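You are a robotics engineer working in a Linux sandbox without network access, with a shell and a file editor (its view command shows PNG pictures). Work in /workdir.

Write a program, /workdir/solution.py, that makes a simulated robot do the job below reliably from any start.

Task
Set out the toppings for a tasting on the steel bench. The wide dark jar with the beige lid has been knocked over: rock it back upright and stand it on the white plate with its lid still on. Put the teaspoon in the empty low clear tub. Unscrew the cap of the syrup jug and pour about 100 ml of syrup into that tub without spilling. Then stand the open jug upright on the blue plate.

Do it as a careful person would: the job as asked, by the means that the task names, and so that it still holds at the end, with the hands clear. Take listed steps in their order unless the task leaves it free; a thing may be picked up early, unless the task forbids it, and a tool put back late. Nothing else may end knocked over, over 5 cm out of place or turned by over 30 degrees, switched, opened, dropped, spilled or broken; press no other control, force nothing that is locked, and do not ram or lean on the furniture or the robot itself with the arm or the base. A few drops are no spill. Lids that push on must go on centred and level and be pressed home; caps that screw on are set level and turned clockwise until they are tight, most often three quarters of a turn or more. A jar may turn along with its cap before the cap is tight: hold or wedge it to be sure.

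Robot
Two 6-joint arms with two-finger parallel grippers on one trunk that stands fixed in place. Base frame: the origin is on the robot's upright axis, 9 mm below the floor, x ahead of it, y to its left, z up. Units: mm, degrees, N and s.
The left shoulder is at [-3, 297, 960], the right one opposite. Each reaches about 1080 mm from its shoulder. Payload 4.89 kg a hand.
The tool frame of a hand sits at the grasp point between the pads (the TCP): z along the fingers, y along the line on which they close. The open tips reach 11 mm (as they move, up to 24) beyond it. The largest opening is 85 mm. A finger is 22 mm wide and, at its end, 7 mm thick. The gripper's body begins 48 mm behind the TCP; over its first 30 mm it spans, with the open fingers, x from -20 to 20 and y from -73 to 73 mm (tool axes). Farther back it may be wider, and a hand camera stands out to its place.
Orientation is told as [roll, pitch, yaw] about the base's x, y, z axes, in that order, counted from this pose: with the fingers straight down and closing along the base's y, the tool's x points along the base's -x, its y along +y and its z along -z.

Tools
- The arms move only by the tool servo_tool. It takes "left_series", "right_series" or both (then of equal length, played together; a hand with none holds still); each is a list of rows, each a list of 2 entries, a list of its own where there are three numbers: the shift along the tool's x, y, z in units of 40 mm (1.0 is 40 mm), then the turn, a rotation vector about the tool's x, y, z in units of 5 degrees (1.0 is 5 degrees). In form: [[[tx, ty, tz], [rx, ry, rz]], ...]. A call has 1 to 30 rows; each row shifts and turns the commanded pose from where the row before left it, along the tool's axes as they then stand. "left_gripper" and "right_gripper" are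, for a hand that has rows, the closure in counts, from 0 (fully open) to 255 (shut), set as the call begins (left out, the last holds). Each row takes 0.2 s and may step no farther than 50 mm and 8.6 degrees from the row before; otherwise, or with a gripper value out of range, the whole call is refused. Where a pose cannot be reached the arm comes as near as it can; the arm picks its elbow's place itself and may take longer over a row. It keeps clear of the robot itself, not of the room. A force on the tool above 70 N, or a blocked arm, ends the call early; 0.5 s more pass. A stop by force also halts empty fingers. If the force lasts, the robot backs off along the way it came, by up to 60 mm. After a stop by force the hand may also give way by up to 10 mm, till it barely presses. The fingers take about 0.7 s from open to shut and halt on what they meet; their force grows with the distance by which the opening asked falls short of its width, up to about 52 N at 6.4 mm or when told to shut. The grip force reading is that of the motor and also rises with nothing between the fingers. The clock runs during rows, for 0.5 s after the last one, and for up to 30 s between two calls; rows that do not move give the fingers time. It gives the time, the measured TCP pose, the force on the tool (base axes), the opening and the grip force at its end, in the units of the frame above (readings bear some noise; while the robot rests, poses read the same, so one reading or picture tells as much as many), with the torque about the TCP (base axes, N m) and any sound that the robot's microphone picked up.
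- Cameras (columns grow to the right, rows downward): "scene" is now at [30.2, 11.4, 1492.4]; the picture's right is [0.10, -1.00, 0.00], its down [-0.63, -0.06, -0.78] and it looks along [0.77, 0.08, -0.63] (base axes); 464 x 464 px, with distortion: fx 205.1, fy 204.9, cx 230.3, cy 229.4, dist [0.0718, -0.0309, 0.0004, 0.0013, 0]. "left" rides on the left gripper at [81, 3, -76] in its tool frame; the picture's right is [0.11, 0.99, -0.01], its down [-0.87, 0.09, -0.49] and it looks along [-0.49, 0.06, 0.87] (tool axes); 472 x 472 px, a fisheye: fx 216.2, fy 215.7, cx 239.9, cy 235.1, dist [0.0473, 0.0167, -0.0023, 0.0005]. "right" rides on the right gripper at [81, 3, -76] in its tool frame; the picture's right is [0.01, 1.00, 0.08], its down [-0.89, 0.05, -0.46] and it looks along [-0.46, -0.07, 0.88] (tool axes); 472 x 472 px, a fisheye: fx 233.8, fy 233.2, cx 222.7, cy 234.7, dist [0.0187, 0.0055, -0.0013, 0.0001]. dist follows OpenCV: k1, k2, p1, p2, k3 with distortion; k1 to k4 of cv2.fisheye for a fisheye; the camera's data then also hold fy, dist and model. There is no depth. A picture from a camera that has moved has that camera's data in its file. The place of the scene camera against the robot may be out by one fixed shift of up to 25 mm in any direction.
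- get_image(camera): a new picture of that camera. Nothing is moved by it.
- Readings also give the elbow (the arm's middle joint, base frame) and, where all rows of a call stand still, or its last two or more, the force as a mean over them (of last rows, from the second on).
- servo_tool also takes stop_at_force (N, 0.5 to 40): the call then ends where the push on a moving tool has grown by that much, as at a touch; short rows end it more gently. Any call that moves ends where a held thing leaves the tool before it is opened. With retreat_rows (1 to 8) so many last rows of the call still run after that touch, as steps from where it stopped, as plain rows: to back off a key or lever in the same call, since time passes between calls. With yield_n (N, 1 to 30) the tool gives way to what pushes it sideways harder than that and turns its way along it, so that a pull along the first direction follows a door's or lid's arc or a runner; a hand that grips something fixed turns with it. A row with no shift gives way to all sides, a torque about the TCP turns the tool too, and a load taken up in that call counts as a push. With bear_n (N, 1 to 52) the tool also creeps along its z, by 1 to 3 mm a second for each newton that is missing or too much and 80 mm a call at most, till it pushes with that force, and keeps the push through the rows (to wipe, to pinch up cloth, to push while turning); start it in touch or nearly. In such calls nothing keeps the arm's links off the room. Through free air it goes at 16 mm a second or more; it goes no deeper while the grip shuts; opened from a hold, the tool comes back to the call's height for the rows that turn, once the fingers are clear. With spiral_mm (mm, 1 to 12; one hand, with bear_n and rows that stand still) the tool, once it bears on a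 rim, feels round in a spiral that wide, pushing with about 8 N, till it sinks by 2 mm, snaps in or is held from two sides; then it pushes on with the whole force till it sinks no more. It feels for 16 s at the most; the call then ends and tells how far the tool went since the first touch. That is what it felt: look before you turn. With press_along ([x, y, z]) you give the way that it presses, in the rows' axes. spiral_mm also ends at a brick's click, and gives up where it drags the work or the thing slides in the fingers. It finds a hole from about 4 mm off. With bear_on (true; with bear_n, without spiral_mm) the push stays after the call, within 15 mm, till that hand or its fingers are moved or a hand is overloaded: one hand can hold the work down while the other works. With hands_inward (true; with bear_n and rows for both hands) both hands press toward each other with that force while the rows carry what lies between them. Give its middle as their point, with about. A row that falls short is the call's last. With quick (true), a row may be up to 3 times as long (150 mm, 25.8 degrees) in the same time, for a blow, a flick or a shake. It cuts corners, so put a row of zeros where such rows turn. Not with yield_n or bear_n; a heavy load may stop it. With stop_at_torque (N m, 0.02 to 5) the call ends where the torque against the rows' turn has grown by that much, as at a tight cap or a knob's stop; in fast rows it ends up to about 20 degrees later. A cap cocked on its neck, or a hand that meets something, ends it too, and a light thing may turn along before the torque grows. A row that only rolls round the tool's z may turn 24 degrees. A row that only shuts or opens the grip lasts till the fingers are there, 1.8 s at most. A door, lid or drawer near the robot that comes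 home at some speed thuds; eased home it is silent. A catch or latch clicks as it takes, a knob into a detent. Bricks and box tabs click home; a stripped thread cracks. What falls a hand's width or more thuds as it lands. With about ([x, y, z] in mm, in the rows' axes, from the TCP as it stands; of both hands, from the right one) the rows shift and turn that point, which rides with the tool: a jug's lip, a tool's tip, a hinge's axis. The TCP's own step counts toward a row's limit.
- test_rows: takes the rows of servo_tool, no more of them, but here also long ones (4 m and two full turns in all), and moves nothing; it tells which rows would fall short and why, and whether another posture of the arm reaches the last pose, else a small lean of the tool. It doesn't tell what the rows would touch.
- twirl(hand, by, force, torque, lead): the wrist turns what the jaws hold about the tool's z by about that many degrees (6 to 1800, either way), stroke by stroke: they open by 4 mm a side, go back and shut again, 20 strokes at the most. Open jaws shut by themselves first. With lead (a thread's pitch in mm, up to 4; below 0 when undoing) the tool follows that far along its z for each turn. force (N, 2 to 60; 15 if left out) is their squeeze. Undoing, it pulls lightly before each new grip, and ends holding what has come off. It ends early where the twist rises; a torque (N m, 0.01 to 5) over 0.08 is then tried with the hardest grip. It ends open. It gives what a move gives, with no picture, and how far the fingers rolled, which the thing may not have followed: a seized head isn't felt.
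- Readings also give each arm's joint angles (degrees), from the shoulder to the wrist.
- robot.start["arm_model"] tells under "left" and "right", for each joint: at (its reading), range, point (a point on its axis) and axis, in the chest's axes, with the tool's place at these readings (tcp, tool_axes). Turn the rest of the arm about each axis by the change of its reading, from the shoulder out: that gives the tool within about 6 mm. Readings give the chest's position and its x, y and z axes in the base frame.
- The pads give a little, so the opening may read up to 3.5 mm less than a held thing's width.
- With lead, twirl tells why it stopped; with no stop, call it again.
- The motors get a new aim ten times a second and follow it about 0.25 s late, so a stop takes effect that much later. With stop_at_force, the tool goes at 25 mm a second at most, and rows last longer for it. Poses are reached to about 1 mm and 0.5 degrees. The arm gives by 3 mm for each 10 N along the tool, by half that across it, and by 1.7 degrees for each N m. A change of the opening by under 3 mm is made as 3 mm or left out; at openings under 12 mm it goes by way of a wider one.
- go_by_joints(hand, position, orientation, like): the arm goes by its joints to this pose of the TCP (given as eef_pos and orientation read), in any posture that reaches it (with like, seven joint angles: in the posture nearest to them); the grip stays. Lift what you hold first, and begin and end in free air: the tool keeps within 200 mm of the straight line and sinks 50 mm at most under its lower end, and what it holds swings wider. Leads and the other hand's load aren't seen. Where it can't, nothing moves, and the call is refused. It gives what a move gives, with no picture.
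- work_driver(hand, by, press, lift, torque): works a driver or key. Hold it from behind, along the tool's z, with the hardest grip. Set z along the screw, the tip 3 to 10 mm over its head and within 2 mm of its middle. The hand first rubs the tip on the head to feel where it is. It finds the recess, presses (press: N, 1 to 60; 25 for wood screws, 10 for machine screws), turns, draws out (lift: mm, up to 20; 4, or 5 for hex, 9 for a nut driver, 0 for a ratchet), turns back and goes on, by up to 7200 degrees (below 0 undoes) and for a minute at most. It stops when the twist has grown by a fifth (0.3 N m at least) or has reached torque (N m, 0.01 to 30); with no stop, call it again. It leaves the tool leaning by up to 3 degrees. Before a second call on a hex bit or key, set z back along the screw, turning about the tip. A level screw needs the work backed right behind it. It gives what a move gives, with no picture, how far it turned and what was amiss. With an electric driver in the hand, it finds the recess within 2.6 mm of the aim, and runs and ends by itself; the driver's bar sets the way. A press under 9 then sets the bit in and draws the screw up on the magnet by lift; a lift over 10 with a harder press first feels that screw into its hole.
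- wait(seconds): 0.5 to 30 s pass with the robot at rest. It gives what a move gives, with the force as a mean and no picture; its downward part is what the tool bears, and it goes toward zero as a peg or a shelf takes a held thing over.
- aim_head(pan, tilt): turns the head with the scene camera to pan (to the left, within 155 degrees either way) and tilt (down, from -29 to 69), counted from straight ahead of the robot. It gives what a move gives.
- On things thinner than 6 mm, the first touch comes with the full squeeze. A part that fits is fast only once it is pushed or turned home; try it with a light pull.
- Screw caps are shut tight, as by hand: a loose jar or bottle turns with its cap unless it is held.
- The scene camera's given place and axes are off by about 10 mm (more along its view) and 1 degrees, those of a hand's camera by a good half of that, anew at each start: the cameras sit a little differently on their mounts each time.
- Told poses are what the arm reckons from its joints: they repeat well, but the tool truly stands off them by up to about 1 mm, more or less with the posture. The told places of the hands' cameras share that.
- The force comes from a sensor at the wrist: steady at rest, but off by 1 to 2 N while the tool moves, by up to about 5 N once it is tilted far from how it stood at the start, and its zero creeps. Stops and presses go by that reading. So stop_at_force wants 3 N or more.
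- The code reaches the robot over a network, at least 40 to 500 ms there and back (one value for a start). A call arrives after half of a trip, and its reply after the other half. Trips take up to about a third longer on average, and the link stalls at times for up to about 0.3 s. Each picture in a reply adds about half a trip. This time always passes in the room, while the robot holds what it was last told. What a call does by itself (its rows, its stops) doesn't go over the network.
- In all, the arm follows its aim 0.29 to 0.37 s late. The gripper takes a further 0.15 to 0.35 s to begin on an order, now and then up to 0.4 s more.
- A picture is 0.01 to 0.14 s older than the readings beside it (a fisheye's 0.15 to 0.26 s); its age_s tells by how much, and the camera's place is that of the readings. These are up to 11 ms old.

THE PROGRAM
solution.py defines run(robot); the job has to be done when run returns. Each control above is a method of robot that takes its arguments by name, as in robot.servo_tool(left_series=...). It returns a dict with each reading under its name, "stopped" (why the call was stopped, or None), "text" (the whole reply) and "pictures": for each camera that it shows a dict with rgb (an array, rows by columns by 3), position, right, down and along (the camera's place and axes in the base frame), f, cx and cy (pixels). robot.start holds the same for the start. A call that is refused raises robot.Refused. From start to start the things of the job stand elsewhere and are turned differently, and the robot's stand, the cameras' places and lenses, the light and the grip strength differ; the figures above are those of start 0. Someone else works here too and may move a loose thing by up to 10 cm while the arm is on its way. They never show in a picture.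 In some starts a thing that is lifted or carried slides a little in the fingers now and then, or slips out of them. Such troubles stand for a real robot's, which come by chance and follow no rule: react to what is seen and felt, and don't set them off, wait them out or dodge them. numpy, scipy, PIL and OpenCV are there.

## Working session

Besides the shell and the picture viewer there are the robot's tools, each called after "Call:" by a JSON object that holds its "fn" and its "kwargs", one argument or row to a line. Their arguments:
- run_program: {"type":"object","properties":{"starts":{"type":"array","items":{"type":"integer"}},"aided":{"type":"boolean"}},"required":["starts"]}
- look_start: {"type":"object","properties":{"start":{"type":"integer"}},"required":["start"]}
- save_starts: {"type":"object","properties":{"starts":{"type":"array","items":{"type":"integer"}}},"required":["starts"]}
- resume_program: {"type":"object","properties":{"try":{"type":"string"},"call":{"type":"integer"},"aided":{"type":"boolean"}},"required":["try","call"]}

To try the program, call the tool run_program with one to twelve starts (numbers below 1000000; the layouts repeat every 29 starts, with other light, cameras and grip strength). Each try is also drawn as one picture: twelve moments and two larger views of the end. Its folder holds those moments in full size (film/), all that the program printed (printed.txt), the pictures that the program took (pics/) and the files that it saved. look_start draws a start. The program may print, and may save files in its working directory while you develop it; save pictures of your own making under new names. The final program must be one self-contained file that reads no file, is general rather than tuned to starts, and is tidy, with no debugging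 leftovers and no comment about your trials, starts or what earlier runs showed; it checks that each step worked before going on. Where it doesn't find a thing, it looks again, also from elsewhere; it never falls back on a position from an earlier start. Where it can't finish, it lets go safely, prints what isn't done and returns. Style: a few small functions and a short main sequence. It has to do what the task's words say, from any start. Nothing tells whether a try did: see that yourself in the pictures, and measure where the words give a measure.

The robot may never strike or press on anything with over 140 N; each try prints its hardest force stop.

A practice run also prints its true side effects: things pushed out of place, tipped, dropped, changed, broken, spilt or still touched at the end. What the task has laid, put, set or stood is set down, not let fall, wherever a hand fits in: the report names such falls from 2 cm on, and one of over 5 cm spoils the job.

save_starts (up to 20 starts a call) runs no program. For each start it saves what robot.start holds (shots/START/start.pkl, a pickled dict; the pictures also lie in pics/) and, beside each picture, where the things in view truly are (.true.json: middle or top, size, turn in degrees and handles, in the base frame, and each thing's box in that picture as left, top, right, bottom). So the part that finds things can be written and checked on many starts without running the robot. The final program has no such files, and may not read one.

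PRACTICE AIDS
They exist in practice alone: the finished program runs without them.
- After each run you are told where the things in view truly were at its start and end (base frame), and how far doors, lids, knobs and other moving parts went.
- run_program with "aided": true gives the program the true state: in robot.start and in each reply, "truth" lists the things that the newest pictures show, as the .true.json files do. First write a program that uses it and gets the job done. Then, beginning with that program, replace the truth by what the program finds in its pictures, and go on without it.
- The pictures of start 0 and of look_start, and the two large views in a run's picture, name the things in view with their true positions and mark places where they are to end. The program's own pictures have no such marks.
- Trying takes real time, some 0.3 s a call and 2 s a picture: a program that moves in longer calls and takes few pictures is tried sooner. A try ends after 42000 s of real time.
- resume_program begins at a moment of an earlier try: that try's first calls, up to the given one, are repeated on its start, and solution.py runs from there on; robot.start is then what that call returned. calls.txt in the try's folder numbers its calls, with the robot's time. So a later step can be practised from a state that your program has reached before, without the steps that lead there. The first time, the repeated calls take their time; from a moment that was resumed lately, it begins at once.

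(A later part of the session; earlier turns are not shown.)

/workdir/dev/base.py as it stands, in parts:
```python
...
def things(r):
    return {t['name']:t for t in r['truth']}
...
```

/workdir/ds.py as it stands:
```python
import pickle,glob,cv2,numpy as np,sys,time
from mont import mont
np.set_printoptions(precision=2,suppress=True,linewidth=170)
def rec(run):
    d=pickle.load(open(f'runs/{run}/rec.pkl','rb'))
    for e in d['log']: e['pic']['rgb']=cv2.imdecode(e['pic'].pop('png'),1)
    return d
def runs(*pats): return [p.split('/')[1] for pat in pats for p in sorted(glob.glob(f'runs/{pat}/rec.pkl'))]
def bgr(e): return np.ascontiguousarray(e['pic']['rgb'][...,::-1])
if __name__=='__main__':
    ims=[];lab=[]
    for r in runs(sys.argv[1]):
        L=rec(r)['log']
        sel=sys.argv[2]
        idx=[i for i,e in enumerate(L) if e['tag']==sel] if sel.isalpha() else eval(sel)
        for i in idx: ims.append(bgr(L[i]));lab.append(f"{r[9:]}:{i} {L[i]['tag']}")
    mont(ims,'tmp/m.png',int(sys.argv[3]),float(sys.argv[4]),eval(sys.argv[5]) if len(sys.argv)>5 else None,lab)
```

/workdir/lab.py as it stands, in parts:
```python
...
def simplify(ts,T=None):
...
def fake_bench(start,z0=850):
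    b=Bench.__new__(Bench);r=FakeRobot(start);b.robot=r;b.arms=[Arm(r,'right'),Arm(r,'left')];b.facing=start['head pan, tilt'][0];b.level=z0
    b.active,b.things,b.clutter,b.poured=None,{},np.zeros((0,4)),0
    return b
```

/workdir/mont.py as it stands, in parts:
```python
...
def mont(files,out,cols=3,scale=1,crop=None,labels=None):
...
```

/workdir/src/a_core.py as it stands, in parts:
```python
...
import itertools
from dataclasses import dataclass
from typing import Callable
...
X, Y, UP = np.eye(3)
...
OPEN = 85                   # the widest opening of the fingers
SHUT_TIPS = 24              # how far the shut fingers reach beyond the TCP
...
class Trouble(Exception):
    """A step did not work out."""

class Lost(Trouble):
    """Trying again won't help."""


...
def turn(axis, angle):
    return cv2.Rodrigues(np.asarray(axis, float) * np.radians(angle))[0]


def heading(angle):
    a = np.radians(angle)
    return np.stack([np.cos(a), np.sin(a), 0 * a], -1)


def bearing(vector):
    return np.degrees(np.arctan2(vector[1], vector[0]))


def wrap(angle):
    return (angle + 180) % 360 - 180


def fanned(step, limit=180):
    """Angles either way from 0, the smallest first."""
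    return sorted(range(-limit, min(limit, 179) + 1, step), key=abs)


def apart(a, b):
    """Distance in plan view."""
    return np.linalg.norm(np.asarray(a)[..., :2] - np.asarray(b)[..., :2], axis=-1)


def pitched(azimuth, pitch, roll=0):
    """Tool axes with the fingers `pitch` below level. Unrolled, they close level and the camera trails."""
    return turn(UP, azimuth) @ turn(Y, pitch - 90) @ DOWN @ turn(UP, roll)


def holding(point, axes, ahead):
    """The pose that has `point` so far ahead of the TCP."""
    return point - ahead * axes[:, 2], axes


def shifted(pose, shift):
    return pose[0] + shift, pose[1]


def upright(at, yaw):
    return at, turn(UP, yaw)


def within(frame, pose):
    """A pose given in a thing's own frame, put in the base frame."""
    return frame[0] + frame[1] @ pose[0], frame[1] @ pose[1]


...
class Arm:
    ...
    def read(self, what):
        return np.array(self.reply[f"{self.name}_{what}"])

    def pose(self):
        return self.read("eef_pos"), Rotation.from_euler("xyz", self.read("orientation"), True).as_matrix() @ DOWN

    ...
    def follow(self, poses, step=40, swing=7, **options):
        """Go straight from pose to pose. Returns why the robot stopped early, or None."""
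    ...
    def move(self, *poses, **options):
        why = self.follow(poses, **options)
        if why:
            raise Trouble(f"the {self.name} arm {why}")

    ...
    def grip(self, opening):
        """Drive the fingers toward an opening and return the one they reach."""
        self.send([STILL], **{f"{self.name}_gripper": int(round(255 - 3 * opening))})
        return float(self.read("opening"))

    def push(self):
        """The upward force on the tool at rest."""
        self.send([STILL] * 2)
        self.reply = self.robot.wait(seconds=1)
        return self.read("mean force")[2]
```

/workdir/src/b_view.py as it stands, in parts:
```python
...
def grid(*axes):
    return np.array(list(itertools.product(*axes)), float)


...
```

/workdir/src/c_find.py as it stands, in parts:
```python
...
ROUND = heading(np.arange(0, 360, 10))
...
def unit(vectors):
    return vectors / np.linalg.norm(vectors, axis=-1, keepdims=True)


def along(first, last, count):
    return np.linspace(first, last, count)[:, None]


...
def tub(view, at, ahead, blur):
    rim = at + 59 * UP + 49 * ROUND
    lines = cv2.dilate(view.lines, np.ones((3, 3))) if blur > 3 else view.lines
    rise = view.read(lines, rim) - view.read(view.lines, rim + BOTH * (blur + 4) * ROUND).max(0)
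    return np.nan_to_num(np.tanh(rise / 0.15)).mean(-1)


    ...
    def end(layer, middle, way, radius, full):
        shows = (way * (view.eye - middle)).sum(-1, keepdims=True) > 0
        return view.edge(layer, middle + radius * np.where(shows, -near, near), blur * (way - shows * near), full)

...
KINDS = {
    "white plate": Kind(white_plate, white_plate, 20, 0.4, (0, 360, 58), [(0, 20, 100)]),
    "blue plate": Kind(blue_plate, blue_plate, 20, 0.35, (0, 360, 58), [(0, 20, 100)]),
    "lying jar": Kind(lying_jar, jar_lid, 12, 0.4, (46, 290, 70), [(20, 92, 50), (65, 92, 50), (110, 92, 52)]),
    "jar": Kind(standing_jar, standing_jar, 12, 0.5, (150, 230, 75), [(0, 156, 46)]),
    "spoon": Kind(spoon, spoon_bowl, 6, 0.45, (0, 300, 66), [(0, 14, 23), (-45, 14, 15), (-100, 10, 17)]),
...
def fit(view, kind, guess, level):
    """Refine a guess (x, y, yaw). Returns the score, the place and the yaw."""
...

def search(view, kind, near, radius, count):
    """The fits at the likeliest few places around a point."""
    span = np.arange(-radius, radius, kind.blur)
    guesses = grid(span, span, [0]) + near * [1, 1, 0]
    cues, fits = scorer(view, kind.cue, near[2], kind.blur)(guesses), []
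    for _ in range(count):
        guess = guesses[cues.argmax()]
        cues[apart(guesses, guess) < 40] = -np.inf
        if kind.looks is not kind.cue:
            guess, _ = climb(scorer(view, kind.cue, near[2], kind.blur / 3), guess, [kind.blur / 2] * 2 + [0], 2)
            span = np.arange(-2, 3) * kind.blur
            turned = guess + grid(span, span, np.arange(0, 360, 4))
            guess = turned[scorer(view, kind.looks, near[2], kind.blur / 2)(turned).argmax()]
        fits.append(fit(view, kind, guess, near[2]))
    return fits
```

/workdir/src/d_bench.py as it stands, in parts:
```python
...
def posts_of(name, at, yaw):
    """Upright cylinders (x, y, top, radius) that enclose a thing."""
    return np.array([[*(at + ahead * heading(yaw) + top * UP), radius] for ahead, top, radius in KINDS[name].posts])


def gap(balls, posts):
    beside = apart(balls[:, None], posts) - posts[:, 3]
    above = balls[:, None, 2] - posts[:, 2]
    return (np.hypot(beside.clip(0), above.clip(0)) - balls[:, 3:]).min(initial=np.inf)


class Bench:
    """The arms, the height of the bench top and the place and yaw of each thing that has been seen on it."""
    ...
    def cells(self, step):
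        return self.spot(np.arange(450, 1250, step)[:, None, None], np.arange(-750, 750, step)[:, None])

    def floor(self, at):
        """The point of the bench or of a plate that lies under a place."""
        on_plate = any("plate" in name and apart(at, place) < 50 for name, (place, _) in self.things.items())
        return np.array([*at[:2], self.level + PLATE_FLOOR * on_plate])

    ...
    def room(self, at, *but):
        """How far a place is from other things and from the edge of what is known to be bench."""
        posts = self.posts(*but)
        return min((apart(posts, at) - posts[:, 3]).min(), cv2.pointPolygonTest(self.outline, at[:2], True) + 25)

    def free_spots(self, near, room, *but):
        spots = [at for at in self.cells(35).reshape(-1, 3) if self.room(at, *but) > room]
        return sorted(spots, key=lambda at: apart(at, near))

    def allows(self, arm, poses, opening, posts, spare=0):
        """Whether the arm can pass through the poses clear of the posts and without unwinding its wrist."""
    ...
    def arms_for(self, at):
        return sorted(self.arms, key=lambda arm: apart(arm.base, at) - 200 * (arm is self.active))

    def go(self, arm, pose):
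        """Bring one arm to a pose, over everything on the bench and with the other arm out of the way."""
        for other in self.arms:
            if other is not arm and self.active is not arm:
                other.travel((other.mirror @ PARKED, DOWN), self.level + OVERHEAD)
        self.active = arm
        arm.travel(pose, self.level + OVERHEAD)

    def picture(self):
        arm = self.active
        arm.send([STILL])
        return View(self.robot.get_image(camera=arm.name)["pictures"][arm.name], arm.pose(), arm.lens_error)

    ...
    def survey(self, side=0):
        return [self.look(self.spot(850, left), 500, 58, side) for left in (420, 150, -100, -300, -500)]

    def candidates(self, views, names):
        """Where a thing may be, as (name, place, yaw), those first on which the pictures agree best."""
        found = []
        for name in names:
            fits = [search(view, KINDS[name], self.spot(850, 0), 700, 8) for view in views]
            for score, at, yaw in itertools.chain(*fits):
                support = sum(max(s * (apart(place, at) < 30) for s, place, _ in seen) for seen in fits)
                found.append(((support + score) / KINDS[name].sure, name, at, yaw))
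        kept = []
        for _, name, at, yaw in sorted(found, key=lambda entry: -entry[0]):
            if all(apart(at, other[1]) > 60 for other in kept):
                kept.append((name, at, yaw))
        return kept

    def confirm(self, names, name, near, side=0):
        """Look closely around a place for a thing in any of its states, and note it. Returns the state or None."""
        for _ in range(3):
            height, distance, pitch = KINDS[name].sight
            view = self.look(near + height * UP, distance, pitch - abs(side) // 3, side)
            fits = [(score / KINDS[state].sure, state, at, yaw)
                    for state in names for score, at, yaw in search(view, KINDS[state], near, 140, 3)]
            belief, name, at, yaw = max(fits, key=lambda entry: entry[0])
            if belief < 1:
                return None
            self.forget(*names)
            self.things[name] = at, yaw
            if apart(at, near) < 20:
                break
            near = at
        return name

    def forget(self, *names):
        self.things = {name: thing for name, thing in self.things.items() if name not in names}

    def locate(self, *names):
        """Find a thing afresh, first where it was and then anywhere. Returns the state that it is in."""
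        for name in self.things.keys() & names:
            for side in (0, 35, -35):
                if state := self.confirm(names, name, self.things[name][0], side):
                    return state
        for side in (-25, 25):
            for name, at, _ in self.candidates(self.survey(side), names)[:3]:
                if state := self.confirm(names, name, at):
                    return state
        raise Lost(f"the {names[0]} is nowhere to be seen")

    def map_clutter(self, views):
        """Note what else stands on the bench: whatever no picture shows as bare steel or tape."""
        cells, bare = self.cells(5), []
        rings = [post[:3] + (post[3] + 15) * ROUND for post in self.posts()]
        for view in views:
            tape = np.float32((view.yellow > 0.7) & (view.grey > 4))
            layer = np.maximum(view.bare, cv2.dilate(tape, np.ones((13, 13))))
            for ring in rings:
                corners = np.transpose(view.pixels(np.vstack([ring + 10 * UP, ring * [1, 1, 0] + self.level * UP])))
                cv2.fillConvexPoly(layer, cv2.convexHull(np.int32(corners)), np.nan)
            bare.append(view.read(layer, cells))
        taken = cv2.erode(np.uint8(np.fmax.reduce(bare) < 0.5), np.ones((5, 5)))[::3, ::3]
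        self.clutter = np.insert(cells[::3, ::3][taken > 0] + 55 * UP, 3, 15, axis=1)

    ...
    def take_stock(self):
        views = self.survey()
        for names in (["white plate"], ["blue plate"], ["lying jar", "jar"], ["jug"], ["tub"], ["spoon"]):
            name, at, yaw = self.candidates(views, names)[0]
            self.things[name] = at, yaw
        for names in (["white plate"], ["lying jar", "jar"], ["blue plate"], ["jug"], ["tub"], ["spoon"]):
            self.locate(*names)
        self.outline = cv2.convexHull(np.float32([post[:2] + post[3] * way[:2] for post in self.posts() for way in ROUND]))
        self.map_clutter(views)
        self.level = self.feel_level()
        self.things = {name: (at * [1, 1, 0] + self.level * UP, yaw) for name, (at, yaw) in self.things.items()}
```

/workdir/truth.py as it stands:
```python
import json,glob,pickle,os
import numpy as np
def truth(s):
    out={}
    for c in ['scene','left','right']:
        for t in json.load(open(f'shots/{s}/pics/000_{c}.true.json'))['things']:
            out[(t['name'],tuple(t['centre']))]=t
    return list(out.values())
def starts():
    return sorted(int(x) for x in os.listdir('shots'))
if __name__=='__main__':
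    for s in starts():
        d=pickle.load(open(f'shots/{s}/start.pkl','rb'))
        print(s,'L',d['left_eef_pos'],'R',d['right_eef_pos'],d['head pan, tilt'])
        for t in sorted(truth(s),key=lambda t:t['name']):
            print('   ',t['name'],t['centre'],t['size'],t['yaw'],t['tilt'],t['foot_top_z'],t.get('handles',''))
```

View /workdir/tmp/m.png

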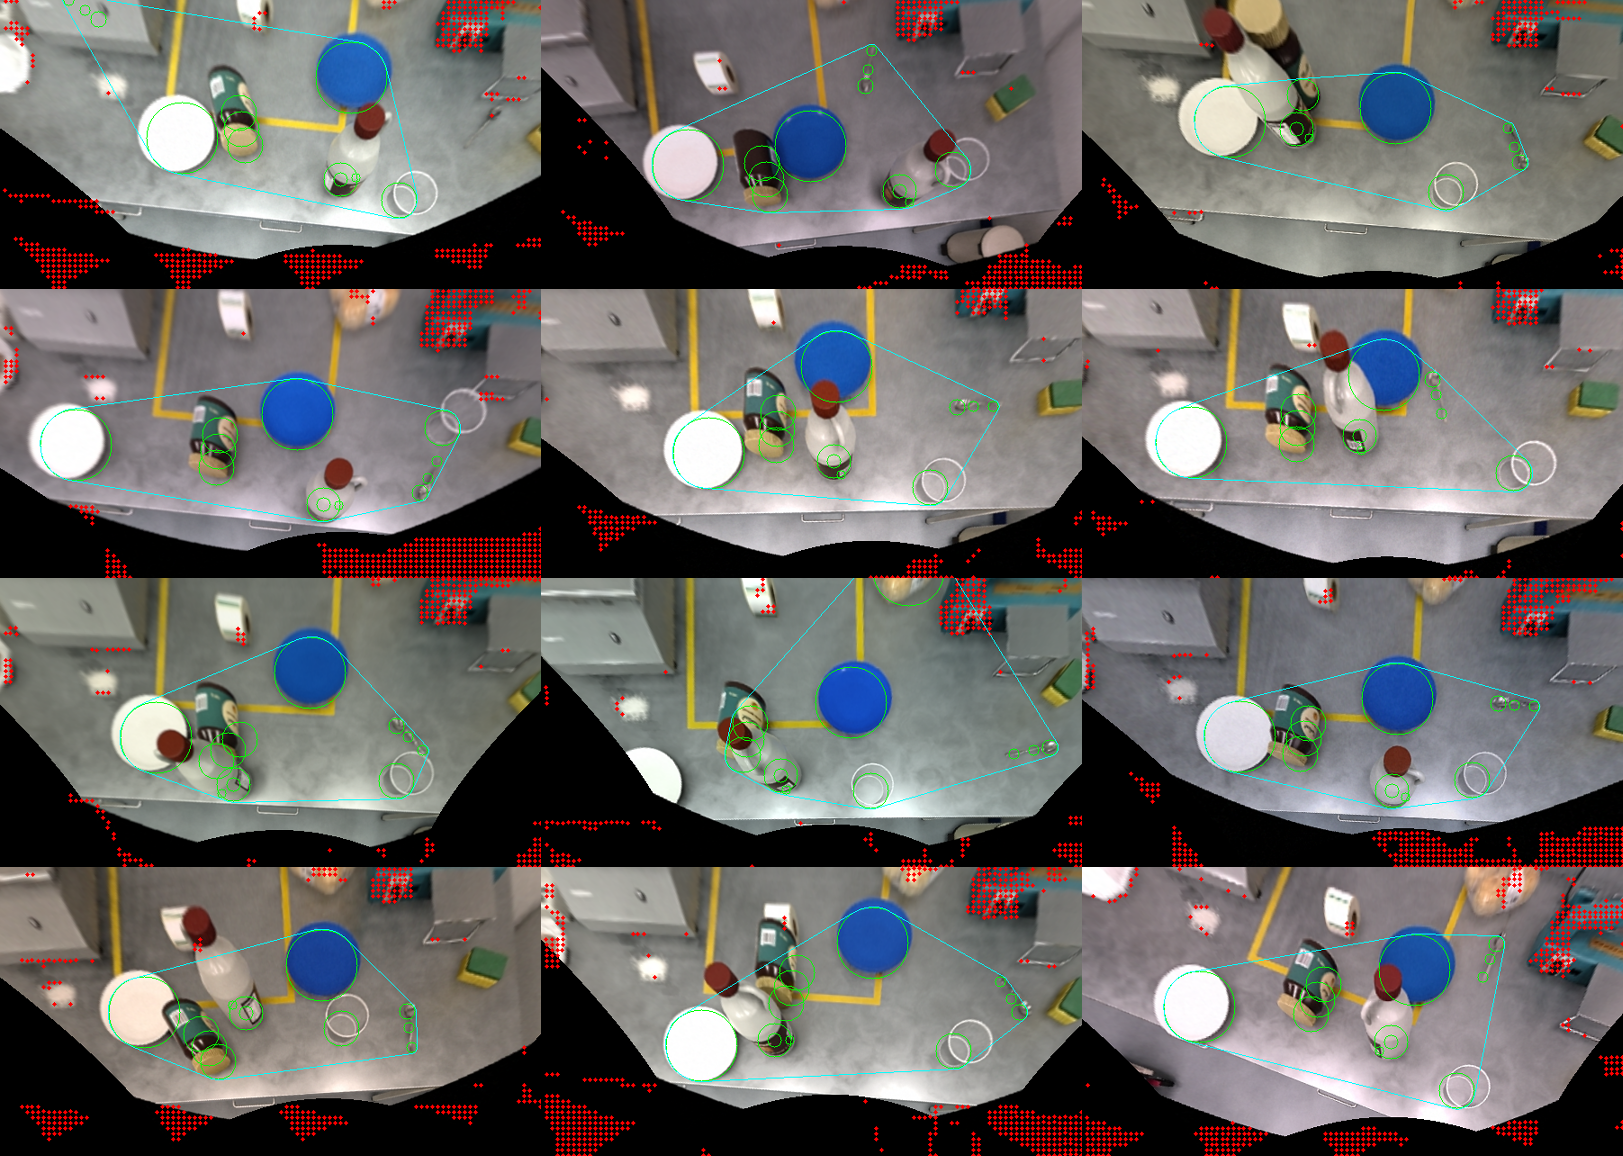

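```bash
cd /workdir && python3 - <<'EOF'
s=open('src/c_find.py').read()
s=s.replace('''def search(view, kind, near, radius, count):
    """The fits at the likeliest few places around a point."""
    span = np.arange(-radius, radius, kind.blur)
    guesses = grid(span, span, [0]) + near * [1, 1, 0]
''','''def search(view, kind, places, count):
    """The fits at the likeliest few of many places."""
    guesses, level = places * [1, 1, 0], places[0, 2]
''').replace("near[2]","level")
open('src/c_find.py','w').write(s)
s=open('src/d_bench.py').read()
s=s.replace("self.spot(850, 0), 700, 8)","self.cells(KINDS[name].blur).reshape(-1, 3), 6)")
s=s.replace("np.arange(450, 1250, step)","np.arange(450, 1200, step)")
s=s.replace('''            fits = [(score / KINDS[state].sure, state, at, yaw)
                    for state in names for score, at, yaw in search(view, KINDS[state], near, 140, 3)]
''','''            places = self.floor(near) + grid(range(-140, 141, 4), range(-140, 141, 4), [0])
            fits = [(score / KINDS[state].sure, state, at, yaw)
                    for state in names for score, at, yaw in search(view, KINDS[state], places, 3)]
''')
s=s.replace('''    def locate(self''','''    def hunt(self, names, views):
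        """Look closely at what a survey shows; failing that, survey again from either side."""
        for side in (None, -25, 25):
            for name, at, _ in self.candidates(self.survey(side) if side else views, names)[:3]:
                if state := self.confirm(names, name, at):
                    return state
        raise Lost(f"the {names[0]} is nowhere to be seen")

    def locate(self''')
a=s.index("        for side in (-25, 25):");b=s.index("    def map_clutter")
s=s[:a]+"        return self.hunt(names, self.survey())\n\n"+s[b:]
a=s.index('        for names in (["white plate"], ["blue');b=s.index("        self.outline = cv2")
s=s[:a]+'''        for names in (["jug"], ["jar", "lying jar"], ["white plate"], ["blue plate"], ["spoon"], ["tub"]):
            self.hunt(names, views)
'''+s[b:]
s=s.replace("(view.yellow > 0.7) & (view.grey > 4)","(view.yellow > 0.7) & (view.red > 0)").replace("np.ones((5, 5)))[::3","np.ones((3, 3)))[::3")
open('src/d_bench.py','w').write(s)
EOF
cat > src/e_carry.py <<'EOF'


# ---------------------------------------------------------------- picking up and setting down

@dataclass
class Hold:
    """How a thing is gripped."""
    opening: float      # of the fingers as they come and go
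    width: float        # of the thing between them
    grasps: list        # tool poses in the thing's own frame, the best first


def all_round(height, ahead, pitches, azimuths=fanned(15)):
    return [holding(height * UP, pitched(azimuth, pitch, roll), ahead)
            for pitch in pitches for roll in ((0,) if pitch == 90 else (0, 180)) for azimuth in azimuths]


def spoon_grasps(pitches):
    """Across the stem, with the lowest corner of the fingertips just off the bench."""
    return [holding(-56 * X + (2 + 11 * abs(heading(pitch)).sum()) * UP, pitched(0, pitch, roll), SHUT_TIPS - 11)
            for pitch in pitches for roll in (0, 180)]


HOLDS = {
    "lying jar": Hold(OPEN, 81, []),
    "jar": Hold(OPEN, 81, all_round(146, 0, (90, 70, 50))),
    "spoon": Hold(26, 7, spoon_grasps((90, 75, 60, 100, 45, 115, 130))),
    "jug": Hold(60, 41, all_round(206, 11, (90, 65, 45, 30))),
    "open jug": Hold(55, 32, all_round(194, 10, (90, 65, 45, 30, 22), [a + b for a in fanned(15, 30) for b in (0, 180)])),
    "cap": Hold(60, 41, all_round(18, 11, (90, 65, 45))),
}
HANDLE = Hold(35, 10, [])
HOVER = 70 * UP


def slid(start, end, count):
    """Evenly spaced frames from one to another."""
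    spin = Rotation.from_matrix(end[1] @ start[1].T).as_rotvec(degrees=True)
    return [(start[0] + part * (end[0] - start[0]), turn(spin, part) @ start[1]) for part in np.linspace(0, 1, count)]


def route(bench, name, start, end, size=None):
    """Frames that take a thing from just above one place to just above another, round what lies between or low over it."""
    posts = bench.posts(name)
    size = size or max(abs(ahead) + radius for ahead, _, radius in KINDS[name].posts)
    turning = (start[0] + end[0]) / 2 + grid(fanned(40, 120), fanned(40, 120), [0])
    turning = turning[[index == 0 or bench.room(at, name) > 0 for index, at in enumerate(turning)]]
    paths = np.concatenate([np.linspace(start[0], turning, 13)[:-1], np.linspace(turning, end[0], 13)])
    crossed = (apart(paths[:, :, None], posts) < posts[:, 3] + size + 8).any(0)
    heights = np.where(crossed, posts[:, 2], max(start[0][2], end[0][2])).max(1) + 14
    best = np.argmin(apart(start[0], turning) + apart(turning, end[0]) + 8 * heights)
    return [(np.array([*at[:2], heights[best]]), axes) for at, (_, axes) in zip(paths[::4, best], slid(start, end, 7))]


def plan_carry(bench, name, goals, posts):
    """An arm, a grasp and the thing's frames on its way to the first goal that can be served; None if there is none."""
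    hold, here = HOLDS[name], upright(*bench.things[name])
    usable = [(arm, grasp) for grasp in hold.grasps for arm in bench.arms_for(here[0])
              if bench.allows(arm, [within(here, grasp)], hold.opening, posts)]
    for goal in goals:
        for arm, grasp in usable:
            tipped_over = goal[1][2, 2] < 0.99 and within(goal, grasp)[1][2, 2] > -0.6
            if not tipped_over and bench.allows(arm, [within(goal, grasp)], hold.opening, posts):
                frames = [here, *route(bench, name, here, goal), goal]
                way = [within(frame, grasp) for frame in (shifted(here, HOVER), *frames, shifted(goal, HOVER))]
                if bench.allows(arm, way, hold.opening, posts):
                    return arm, grasp, frames
    return None


def approach(bench, arm, name, pose, hold):
    """Lower the fingers round a thing after a last look from just above. Returns the small shift which that look found."""
    bench.go(arm, shifted(pose, HOVER))
    at, yaw = bench.things[name]
    score, seen, _ = fit(bench.picture(), KINDS[name], [*at[:2], yaw], at[2])
    print("DEV hover", name, round(score, 2), seen - at)
    if score < 0.6 * KINDS[name].sure or apart(seen, at) > 12:
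        raise Trouble(f"the {name} has moved")
    arm.grip(hold.opening)
    arm.move(shifted(pose, seen - at + HOVER / 2))
    arm.move(shifted(pose, seen - at), step=5, stop_at_force=15)
    return seen - at


def seize(arm, hold, squeeze=0):
    if not hold.width - 4.5 < arm.grip(squeeze) < hold.width + 3:
        raise Trouble("the fingers missed")


def set_down(arm, pose):
    arm.move(shifted(pose, 12 * UP), step=5, stop_at_force=15)
    arm.follow([shifted(pose, -UP)], step=2.5, stop_at_force=15)


@contextmanager
def handling(bench, arm, hold):
    """However the work ends, the hand lets go and rises clear."""
    try:
        yield
    finally:
        arm.grip(hold.opening)
        arm.follow([shifted(arm.aim, HOVER)], step=12)
        arm.grip(OPEN)


def has_moved(bench, name):
    """Whether the hand's camera, from where it is, plainly sees a thing somewhere else than it was."""
    at, _ = bench.things[name]
    places = at + grid(range(-120, 121, 6), range(-120, 121, 6), [0])
    score, seen, _ = max(search(bench.picture(), KINDS[name], places, 3), key=lambda entry: entry[0])
    print("DEV target", name, round(score, 2), seen - at)
    return score > 0.6 * KINDS[name].sure and apart(seen, at) > 10


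def carry(bench, name, goals, onto=None):
    """Pick a thing up and set it down at one of the goals; if what it is to stand on has gone, put it back."""
    plan = plan_carry(bench, name, goals, bench.posts(name, onto))
    if plan is None:
        raise Blocked(f"no arm can take the {name} there")
    arm, grasp, frames = plan
    hold, (first, *over, last) = HOLDS[name], [within(frame, grasp) for frame in frames]
    with handling(bench, arm, hold):
        shift = approach(bench, arm, name, first, hold)
        first, over[0] = shifted(first, shift), shifted(over[0], shift)
        seize(arm, hold)
        try:
            arm.move(over[0], step=7)
            arm.move(*over[1:], step=20)
            if onto and has_moved(bench, onto):
                raise Trouble(f"the {onto} has moved")
            set_down(arm, last)
            bench.things[name] = frames[-1][0], bearing(frames[-1][1][:, 0])
        except Trouble:
            passed = np.argmin([apart(pose[0], arm.aim[0]) for pose in over])
            if arm.read("opening") > hold.width - 4.5:
                arm.move(*over[passed::-1], step=20)
                set_down(arm, first)
            else:
                bench.things[name] = bench.floor(frames[passed + 1][0]), bench.things[name][1]
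            raise
EOF
cat > src/f_steps.py <<'EOF'


# ---------------------------------------------------------------- the jar and the spoon
# A step looks at how things stand, returns True if its part is done, and otherwise makes one move toward that.

def on_plate(bench, name, plate):
    """Whether a thing stands on the middle of a plate; if not, carry it there."""
    (at, yaw), centre = bench.things[name], bench.things[plate][0]
    if apart(at, centre) < 30:
        return True
    carry(bench, name, [upright(bench.floor(centre), yaw + turned) for turned in fanned(15)], onto=plate)
    return False


def rocking(at, yaw, pitches, roll):
    """Tool poses that raise the lid end of the lying jar while the edge of its base stays on the bench."""
    poses = []
    for angle in range(0, 91, 6):
        lid = turn(Y, angle) @ [-150, 0, 46]
        edge = [147 - min(92, lid[0] + 150), 0, -min(3, angle / 10)]
        poses.append(within(upright(at, yaw), (edge + lid, pitched(0, np.interp(angle, [0, 45, 90], pitches), roll))))
    return poses


def plan_rocking(bench, posts):
    at, yaw = bench.things["lying jar"]
    for pitches in ((65, 35, 80), (85, 45, 90), (55, 25, 65), (45, 22, 45), (95, 70, 115), (100, 100, 120)):
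        for arm, roll in itertools.product(bench.arms_for(at), (0, 180)):
            way = rocking(at, yaw, pitches, roll)
            if bench.allows(arm, [shifted(way[0], HOVER), *way, shifted(way[-1], HOVER)], OPEN, posts):
                return arm, way
    return None


def make_room(bench, planner):
    """Move the jug to where a planner, given the posts that stand for it, finds a way."""
    at, yaw = bench.things[bench.locate("jug")]
    spots = (spot for spot in bench.free_spots(at, 85, "jug") if planner(posts_of("jug", spot, yaw) + [0, 0, 0, 40]))
    carry(bench, "jug", (upright(spot, yaw + turned) for spot in spots for turned in fanned(30, 30)))


def rock_upright(bench):
    plan = plan_rocking(bench, bench.posts("lying jar"))
    if plan is None:
        make_room(bench, lambda jug: plan_rocking(bench, np.vstack([jug, bench.posts("lying jar", "jug")])))
        return
    (arm, way), hold = plan, HOLDS["lying jar"]
    with handling(bench, arm, hold):
        shift = approach(bench, arm, "lying jar", way[0], hold)
        seize(arm, hold, squeeze=76)    # lightly, so that the lid can swivel between the pads
        if arm.read("grasp_force") < 6:
            seize(arm, hold, squeeze=73)
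        arm.move(*[shifted(pose, shift) for pose in way], step=10)
        at, yaw = bench.things.pop("lying jar")
        bench.things["jar"] = at + 101 * heading(yaw), yaw


def stand_jar(bench):
    bench.locate("white plate")
    if bench.locate("jar", "lying jar") == "lying jar":
        rock_upright(bench)
        return False
    try:
        return on_plate(bench, "jar", "white plate")
    except Blocked:
        goals = [upright(bench.floor(bench.things["white plate"][0]), bench.things["jar"][1])]
        make_room(bench, lambda jug: plan_carry(bench, "jar", goals, np.vstack([jug, bench.posts("jar", "jug")])))
        return False


def leaning_in(at, yaw):
    """The frame of a spoon that is about to rest in a tub, bowl down and handle over the rim."""
    return within(upright(at, yaw), (np.array([11, 0, 14]), turn(Y, 42)))


def put_spoon(bench):
    bench.locate("tub")
    bench.locate("spoon")
    tub_at, (at, yaw) = bench.things["tub"][0], bench.things["spoon"]
    rest, _ = plan_station(bench, "jug", "tub", "spoon")
    yaws = [yaw + turned for turned in fanned(15) if abs(wrap(yaw + turned - bearing(tub_at - rest))) > 85]
    try:
        carry(bench, "spoon", [leaning_in(tub_at, angle) for angle in yaws], onto="tub")
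    except Blocked:
        spots = bench.free_spots(tub_at, 90, "spoon")
        carry(bench, "spoon", (upright(spot + 47 * heading(yaw + turned), yaw + turned)
                               for spot in spots for turned in fanned(30, 60)))
        return False
    bench.things["tub with spoon"] = tub_at, bench.things["spoon"][1]
    bench.forget("tub", "spoon")
    return True


# ---------------------------------------------------------------- the syrup
# The full jug is too heavy to be tipped in the fingers alone. So they pinch its handle like a hinge, and the front
# edge of its base, the heel, rests on the unscrewed cap; that also lifts the neck over the rim of the tub.

HANGING = 22        # the jug's tilt when it hangs by its handle
STEEPEST = 88
REST_TO_TUB = 205


def tilted(at, yaw, tilt):
    """The frame of a jug that stood there and has been tipped over its heel, away from its handle."""
    heel, axes = np.array([-45, 0, 4]), turn(Y, -tilt)
    return within(upright(at, yaw), (heel - axes @ heel, axes))


def by_handle(frame, pitch):
    """The tool pose that pinches the bend of the handle, with the camera looking over the jug."""
    return holding(frame[0] + frame[1] @ [43, 0, 178], pitched(bearing(frame[1][:, 1]) + 90, pitch, 180), 11)


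def pouring(rest, tub_at, tilt, steepest):
    """The tool pose with the heel on the cap; the jug is drawn back as needed to keep its shoulder off the rim."""
    way = unit(tub_at - rest)
    frame = tilted(rest - 50 * way + np.interp(tilt, [40, 60], [16, 20]) * UP, bearing(-way), tilt)
    lip = frame[0] + frame[1] @ [-16, 0, 205]
    return by_handle(shifted(frame, min(0, (tub_at - lip) @ way - 26) * way), min(45 + tilt, steepest))


def tipping_up(at, yaw):
    return [by_handle(tilted(at, yaw, tilt), 45 + tilt) for tilt in np.linspace(0, HANGING, 5)]


def plan_pour(bench, rest, tub_name, *but, spare=0):
    """The arm and its steepest pitch for a pour with the cap at `rest`, or None."""
    tub_at, spoon_yaw = bench.things[tub_name]
    way, but = unit(tub_at - rest), (tub_name, "cap", *but)
    strip = rest + along(-25, 120, 6) * way
    if (abs(apart(rest, tub_at) - REST_TO_TUB) > 7 or bench.room(rest, *but) < 55 + 2 * spare
            or gap(np.insert(strip, 3, 55 + 2 * spare, axis=1), bench.posts(*but)) < 0
            or (tub_name == "tub with spoon" and abs(wrap(bearing(way) - spoon_yaw)) < 55 + spare)):
        return None
    for steepest, arm in itertools.product((100, 88, 75), bench.arms_for(tub_at)):
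        poses = [pouring(rest, tub_at, tilt, steepest) for tilt in np.linspace(HANGING, STEEPEST, 7)]
        if bench.allows(arm, [shifted(poses[0], HOVER / 2), *poses], 10, bench.posts(*but), spare):
            return arm, steepest
    return None


def is_stand(bench, arm, at, yaw, rest, *but, spare=0):
    """Whether the jug, standing so, can be unscrewed and then be taken by its handle."""
    posts = bench.posts("cap", *but)
    tipping = tipping_up(at, yaw)
    swept = np.insert(at - along(0, 45, 2) * heading(yaw) + along(0, 85, 2) * UP, 3, 58 + 2 * spare, axis=1)
    return (110 + spare < apart(at, rest) < 270 - 2 * spare and bench.room(at, "cap", *but) > 60 + 2 * spare
            and gap(swept, posts) > 0
            and bench.allows(arm, [shifted(tipping[0], HOVER), *tipping, shifted(tipping[-1], HOVER / 2)], 35, posts, spare)
            and bench.allows(arm, [(at + 217 * UP + HOVER, pitched(bearing(at - arm.base), 90))], 60, posts, spare))


def plan_station(bench, jug, tub_name, *but):
    """A place for the cap, and the frames that the jug may be moved to for the pour; None if it can stay."""
    tub_at, (jug_at, jug_yaw) = bench.things[tub_name][0], bench.things[jug]
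    rests = [(tub_at - REST_TO_TUB * heading(angle), 5) for angle in fanned(6)]
    rests += [(bench.things["cap"][0], 0)] if "cap" in bench.things else []
    plans = [(rest, spare, plan) for rest, spare in rests if (plan := plan_pour(bench, rest, tub_name, jug, *but, spare=spare))]

    def cost(entry):
        rest, spare, (_, steepest) = entry
        return 100 * spare - 3 * steepest - min(110, bench.room(rest, jug, "cap", *but))

    for rest, _, (arm, _) in sorted(plans, key=cost):
        behind = bearing(rest - tub_at)
        if abs(wrap(jug_yaw - behind)) < 60 and is_stand(bench, arm, jug_at, jug_yaw, rest, jug, *but):
            return rest, None
        spots = sorted([jug_at, *bench.free_spots(rest, 70, jug, "cap", *but)], key=lambda at: 3 * apart(at, rest) + apart(at, jug_at))
        stands = (upright(at, behind + turned) for at in spots for turned in fanned(20, 40)
                  if is_stand(bench, arm, at, behind + turned, rest, jug, *but, spare=8))
        if stands := list(itertools.islice(stands, 30)):
            return rest, stands
    raise Lost("there is no room to pour beside the tub")


def loosen(arm, place, azimuth):
    """Break the cap loose while pressing the jug onto the bench, harder if it turns along."""
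    for press in (10, 15, 20):
        arm.move((place - press * UP, pitched(azimuth, 90)), (place - press * UP, pitched(azimuth + 30, 90)), step=4, swing=3)
        twist = abs(arm.read("wrist_torque")[2])
        print("DEV loosen", press, twist, arm.read("force"), arm.read("grasp_force"))
        azimuth += 30
        arm.move((place, pitched(azimuth, 90)), step=4)
        if twist < 0.15:
            break
    return azimuth


def unscrew(bench, rest):
    at, yaw = bench.things["jug"]
    hold, place, arm = HOLDS["jug"], at + 217 * UP, bench.arms_for(at)[0]
    middle = bearing(at - arm.base)
    lowered = [(rest + 29 * UP, pitched(bearing(rest - arm.base) + turned, 90)) for turned in fanned(30, 150)]
    lowered = [pose for pose in lowered if bench.allows(arm, [pose], hold.opening, bench.posts())]
    if not lowered:
        raise Trouble("there is no way to set the cap down")
    with handling(bench, arm, hold):
        place = place + approach(bench, arm, "jug", (place, pitched(middle - 45, 90)), hold)
        seize(arm, hold)
        azimuth = loosen(arm, place, middle - 45)
        for stroke in range(4):
            arm.grip(hold.opening)
            arm.move(*[(place, pitched(angle, 90)) for angle in np.linspace(azimuth, middle - 105, 4)], swing=8.5)
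            empty, azimuth = arm.push(), middle + 105
            seize(arm, hold)
            arm.move(*[(place + turned / 105 * UP, pitched(middle - 105 + turned, 90)) for turned in (70, 140, 210)], swing=8.5)
            place = arm.aim[0]
            if stroke > 0:
                arm.move(shifted(arm.aim, 8 * UP), step=4)
                load = empty - arm.push()
                print("DEV lift", stroke, load, arm.read("opening"))
                if load < 3:
                    break
                arm.move(shifted(arm.aim, -8 * UP), step=4)
        else:
            raise Trouble("the cap doesn't come off")
        bench.things["open jug"] = bench.things.pop("jug")
        bench.things["cap"] = rest, 0
        arm.move(shifted(arm.aim, 30 * UP), (arm.aim[0] + 30 * UP, pitched(middle, 90)), shifted(lowered[0], 230 * UP), shifted(lowered[0], 25 * UP), step=25)
        set_down(arm, lowered[0])


def open_syrup(bench):
    bench.locate("tub with spoon")
    if bench.locate("jug", "open jug") == "open jug":
        return True
    rest, stands = plan_station(bench, "jug", "tub with spoon")
    if stands:
        carry(bench, "jug", stands)
    else:
        unscrew(bench, rest)
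    return False
EOF
cat > src/z_main.py <<'EOF'


# ---------------------------------------------------------------- the job

def persist(step, bench, moves=10):
    for _ in range(moves):
        try:
            if step(bench):
                return
        except Lost:
            raise
        except Trouble as trouble:
            print(f"Trying again, as {trouble}.")
    raise Lost("it failed too often")


def run(robot):
    bench = Bench(robot)
    bench.take_stock()
    for step in (stand_jar, put_spoon, open_syrup):
        persist(step, bench)
EOF
python3 - <<'EOF'
s=open('src/a_core.py').read()
s=s.replace('''class Lost(''','''class Blocked(Trouble):
    """No arm has a way to do it, as things stand."""


class Lost(''').replace("from dataclasses","from contextlib import contextmanager\nfrom dataclasses")
open('src/a_core.py','w').write(s)
EOF
cat > plan_test.py <<'EOF'
"""planner on true layouts, no simulator"""
exec(open('lab.py').read())
import truth as TR
def setup(s,seed=None):
    T=simplify(TR.truth(s));st=pickle.load(open(f'shots/{s}/start.pkl','rb'))
    if not all(k in T for k in('jar','jug','tub','spoon','white')) or len(T['plates'])<2: return None
    b=fake_bench(st,T['z0']);f=lambda k:np.r_[T[k][0][:2],T['z0']]
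    b.things={'white plate':(f('white'),0),'blue plate':(f('blue'),0),('lying jar' if T['jar'][2]>45 else 'jar'):(f('jar'),T['jar'][1]),'jug':(f('jug'),T['jug'][1]),'tub':(f('tub'),0),'spoon':(f('spoon')+47*heading(T['spoon'][1]),T['spoon'][1])}
    b.outline=cv2.convexHull(np.float32([p[:2]+p[3]*w[:2] for p in b.posts() for w in ROUND]))
    if seed:
        rng=np.random.default_rng(seed*100+s)
        for n in list(b.things):
            for k in range(20):
                at,yaw=b.things[n];at=at+rng.uniform(0,70)*heading(rng.uniform(0,360));yaw=yaw+(rng.uniform(-15,15) if 'jar' in n else rng.uniform(-180,180))
                P=posts_of(n,at,yaw);P[:,2]=b.level
                if gap(P,b.posts(n))>15 and cv2.pointPolygonTest(b.outline,at[:2],True)>P[0,3]-20: b.things[n]=at,yaw;break
        b.outline=cv2.convexHull(np.float32([p[:2]+p[3]*w[:2] for p in b.posts() for w in ROUND]))
    return b
LOG=[]
def carry(bench,name,goals,onto=None):
    plan=plan_carry(bench,name,goals,bench.posts(name,onto))
    if plan is None: raise Blocked('no carry '+name)
    arm,g,fr=plan;bench.active=arm
    LOG.append(f"{name}>{(onto or '')[:3]}({arm.name[0]} p{np.degrees(np.arcsin(-g[1][2,2].clip(-1,1))):.0f} h{fr[1][0][2]-bench.level:.0f} d{apart(fr[0][0],fr[-1][0]):.0f})")
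    bench.things[name]=fr[-1][0]+np.r_[np.random.normal(0,1.5,2),0],bearing(fr[-1][1][:,0])+np.random.normal(0,3)
_rock=rock_upright
def rock_upright(bench):
    plan=plan_rocking(bench,bench.posts('lying jar'))
    if not plan: return _rock(bench)
    at,yaw=bench.things.pop('lying jar');bench.things['jar']=at+101*heading(yaw),yaw;R=plan[1][0][1]
    LOG.append(f"rock({plan[0].name[0]} p{np.degrees(np.arcsin(-R[2,2])):.0f}{'^' if R[2,0]>0 else ''})")
def unscrew(bench,rest):
    if 'plan_unscrew' in globals(): plan_unscrew(bench,rest)
    bench.things['open jug']=bench.things.pop('jug');bench.things['cap']=rest+np.r_[np.random.normal(0,1,2),0],0
    LOG.append('unscrew')
def pour(bench,*a):
    rest=bench.things['cap'][0];arm,st=plan_pour(bench,rest,'tub with spoon','open jug');bench.poured=100
    LOG.append(f"pour({arm.name[0]} az{bearing(bench.things['tub with spoon'][0]-rest)-bench.facing:.0f} p{st} d{apart(rest,bench.things['open jug'][0]):.0f})")
Bench.locate=lambda self,*names:next(n for n in names if n in self.things)
if 'pour_syrup' not in globals():
    def pour_syrup(b): pour(b);return True
    def stand_jug(b): return on_plate(b,'open jug','blue plate')
if __name__=='__main__':
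    bad=n=0
    for seed in eval(sys.argv[1]):
        for s in TR.starts():
            b=setup(s,seed);LOG.clear();t=time.time()
            if b is None: continue
            try:
                for step in(stand_jar,put_spoon,open_syrup,pour_syrup,stand_jug):
                    for k in range(6):
                        if step(b):break
                    else: raise Trouble('loop')
                ok=''
            except Trouble as e: ok='FAIL '+str(e);bad+=1
            n+=1
            if ok or not seed: print(seed,s,'%.0fs'%(time.time()-t),*LOG,ok,flush=True)
    print(bad,'of',n)
EOF
time python3 plan_test.py "[0]"
```

```text
0 0 1s rock(l p65) jar>whi(l p90 h34 d166) spoon>tub(r p80 h75 d239) jug>(r p65 h14 d183) unscrew pour(r az-96 p100 d152) open jug>blu(l p30 h34 d280) 
0 1 1s rock(l p65) jar>whi(l p70 h34 d305) spoon>tub(r p75 h75 d324) jug>(r p65 h14 d113) unscrew pour(r az-103 p100 d130) open jug>blu(l p22 h34 d242) 
0 2 1s jug>(l p90 h14 d180) rock(l p65) jar>whi(l p70 h34 d215) spoon>tub(r p90 h75 d143) jug>(r p90 h14 d75) unscrew pour(r az-99 p100 d141) open jug>blu(r p30 h34 d269) 
0 3 1s jug>(l p90 h106 d88) rock(l p65) jar>whi(l p90 h34 d330) spoon>tub(r p90 h204 d512) jug>(l p90 h14 d175) unscrew pour(l az-102 p100 d125) open jug>blu(r p65 h34 d360) 
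0 4 2s rock(l p65) jar>whi(l p90 h34 d191) FAIL no carry spoon
0 5 1s jug>(r p65 h106 d76) rock(r p65) jar>whi(l p70 h34 d182) FAIL there is no room to pour beside the tub
0 6 1s jug>(l p65 h106 d177) rock(l p55) jar>whi(l p70 h34 d279) spoon>tub(r p90 h75 d222) jug>(r p90 h14 d35) unscrew pour(r az-100 p100 d130) open jug>blu(r p30 h34 d294) 
0 8 0s FAIL no carry jug
0 9 1s rock(l p65) jar>whi(l p90 h34 d311) spoon>tub(r p90 h75 d208) jug>(r p90 h14 d148) unscrew pour(r az-103 p100 d139) open jug>blu(r p45 h34 d198) 
0 12 1s rock(l p45) jar>whi(l p70 h34 d164) spoon>tub(r p90 h75 d202) jug>(r p90 h14 d37) unscrew pour(r az-96 p100 d135) open jug>blu(r p22 h34 d307) 
0 13 1s rock(r p65) jar>whi(l p50 h34 d311) spoon>tub(r p90 h75 d402) jug>(r p90 h14 d108) unscrew pour(r az-120 p100 d126) open jug>blu(r p90 h34 d268) 
0 14 0s rock(l p65) jar>whi(l p90 h34 d243) FAIL there is no room to pour beside the tub
0 15 0s rock(l p65) jar>whi(l p90 h34 d174) FAIL there is no room to pour beside the tub
0 16 0s rock(r p65) jar>whi(r p90 h34 d168) spoon>tub(r p90 h75 d332) jug>(r p90 h14 d161) unscrew pour(r az152 p100 d131) open jug>blu(r p90 h34 d226) 
0 17 1s jug>(r p65 h106 d109) rock(l p65) jar>whi(l p90 h34 d423) spoon>tub(r p80 h224 d427) jug>(r p65 h14 d210) unscrew pour(l az-107 p100 d134) open jug>blu(r p30 h34 d434) 
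0 18 1s jug>(l p65 h106 d82) rock(l p65) jar>whi(l p90 h34 d331) spoon>tub(r p90 h75 d136) jug>(r p90 h14 d220) unscrew pour(r az-101 p100 d125) open jug>blu(r p30 h34 d188) 
0 19 0s rock(r p85) jar>whi(r p70 h34 d278) spoon>tub(r p90 h75 d171) jug>(r p90 h14 d213) unscrew pour(r az-102 p100 d143) open jug>blu(r p90 h34 d273) 
0 20 1s rock(l p45) jar>whi(l p90 h34 d179) spoon>tub(r p75 h75 d178) jug>(l p90 h14 d30) unscrew pour(r az-83 p100 d117) open jug>blu(l p30 h34 d290) 
0 21 1s rock(l p65) jar>whi(l p90 h34 d221) FAIL no carry spoon
0 22 0s rock(l p65) jar>whi(l p90 h34 d208) FAIL no carry spoon
0 23 1s rock(l p65) jar>whi(l p70 h34 d376) spoon>tub(r p90 h75 d408) jug>(r p90 h14 d78) unscrew pour(r az-95 p100 d121) open jug>blu(r p30 h34 d256) 
0 24 1s jug>(r p90 h106 d354) rock(r p65) jar>whi(r p90 h34 d162) spoon>tub(r p90 h224 d268) jug>(r p90 h34 d343) unscrew pour(r az-110 p100 d129) open jug>blu(r p90 h34 d180) 
0 25 1s jug>(l p65 h170 d112) jar>whi(l p70 h34 d222) spoon>tub(r p90 h75 d228) jug>(l p90 h14 d0) unscrew pour(l az-105 p75 d128) open jug>blu(r p45 h34 d230) 
0 29 1s rock(l p65) jar>whi(l p90 h34 d168) spoon>tub(r p80 h75 d239) jug>(r p65 h14 d162) unscrew pour(r az-94 p100 d138) open jug>blu(l p30 h34 d267) 
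0 31 1s jug>(r p65 h106 d165) rock(l p65) jar>whi(l p90 h34 d201) spoon>tub(r p90 h75 d143) jug>(r p90 h14 d48) unscrew pour(r az-100 p100 d123) open jug>blu(r p30 h34 d265) 
0 32 1s jug>(l p65 h106 d71) rock(l p65) jar>whi(l p90 h34 d326) spoon>tub(r p90 h204 d512) jug>(l p90 h14 d155) unscrew pour(l az-102 p100 d133) open jug>blu(r p65 h34 d278) 
0 33 2s rock(l p65) jar>whi(l p90 h34 d210) FAIL no carry spoon
0 34 0s rock(l p55) jar>whi(l p70 h34 d138) FAIL there is no room to pour beside the tub
0 35 1s jug>(l p65 h14 d136) rock(l p45) jar>whi(l p50 h34 d289) spoon>tub(r p90 h75 d222) jug>(r p90 h14 d52) unscrew pour(r az-101 p100 d119) open jug>blu(r p30 h34 d320) 
0 37 0s FAIL no carry jug
0 39 1s rock(l p65) jar>whi(l p90 h34 d417) spoon>tub(r p90 h75 d179) jug>(l p90 h14 d62) unscrew pour(r az-48 p88 d128) open jug>blu(l p65 h34 d239) 
0 40 0s jug>(r p65 h106 d163) rock(l p55) jar>whi(l p70 h34 d315) FAIL there is no room to pour beside the tub
11 of 32
real	0m24.559s
user	0m24.697s
sys	0m0.048s
```

```bash
cd /workdir && cat > plan_draw.py <<'EOF'
import sys
src=open('plan_test.py').read();exec(src[:src.index("if __name__")])
def draw(b):
    im=np.full((330,480,3),255,np.uint8);c=b.spot(780,-50)
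    def px(p): q=turn(UP,90-b.facing)@(np.r_[p[:2],0]-c);return int(240+q[0]/2.5),int(165-q[1]/2.5)
    col={'white':(150,150,150),'blue':(255,0,0),'jar':(0,80,120),'jug':(0,0,255),'tub':(0,200,0),'spoon':(0,0,0),'cap':(255,0,255)}
    for n,t in b.things.items():
        for p in posts_of(n,*t): cv2.circle(im,px(p),int(p[3]/2.5),next(v for k,v in col.items() if k in n),2)
    for a in b.arms: cv2.circle(im,px(a.base),int(854/2.5),(200,200,0))
    cv2.polylines(im,[np.int32([px(p[0]) for p in b.outline])],1,(0,200,255))
    cv2.circle(im,px(next(t for n,t in b.things.items() if 'tub' in n)[0]),82,(150,255,150))
    return im
if __name__=='__main__':
    S=eval(sys.argv[1]);S=[s if type(s)==tuple else (0,s) for s in S]
    mont([draw(setup(s,k)) for k,s in S],'tmp/m.png',4,.9,None,S)
EOF
python3 plan_draw.py "[4,5,8,14,15,21,22,40]"
```

```text
(no output)
```

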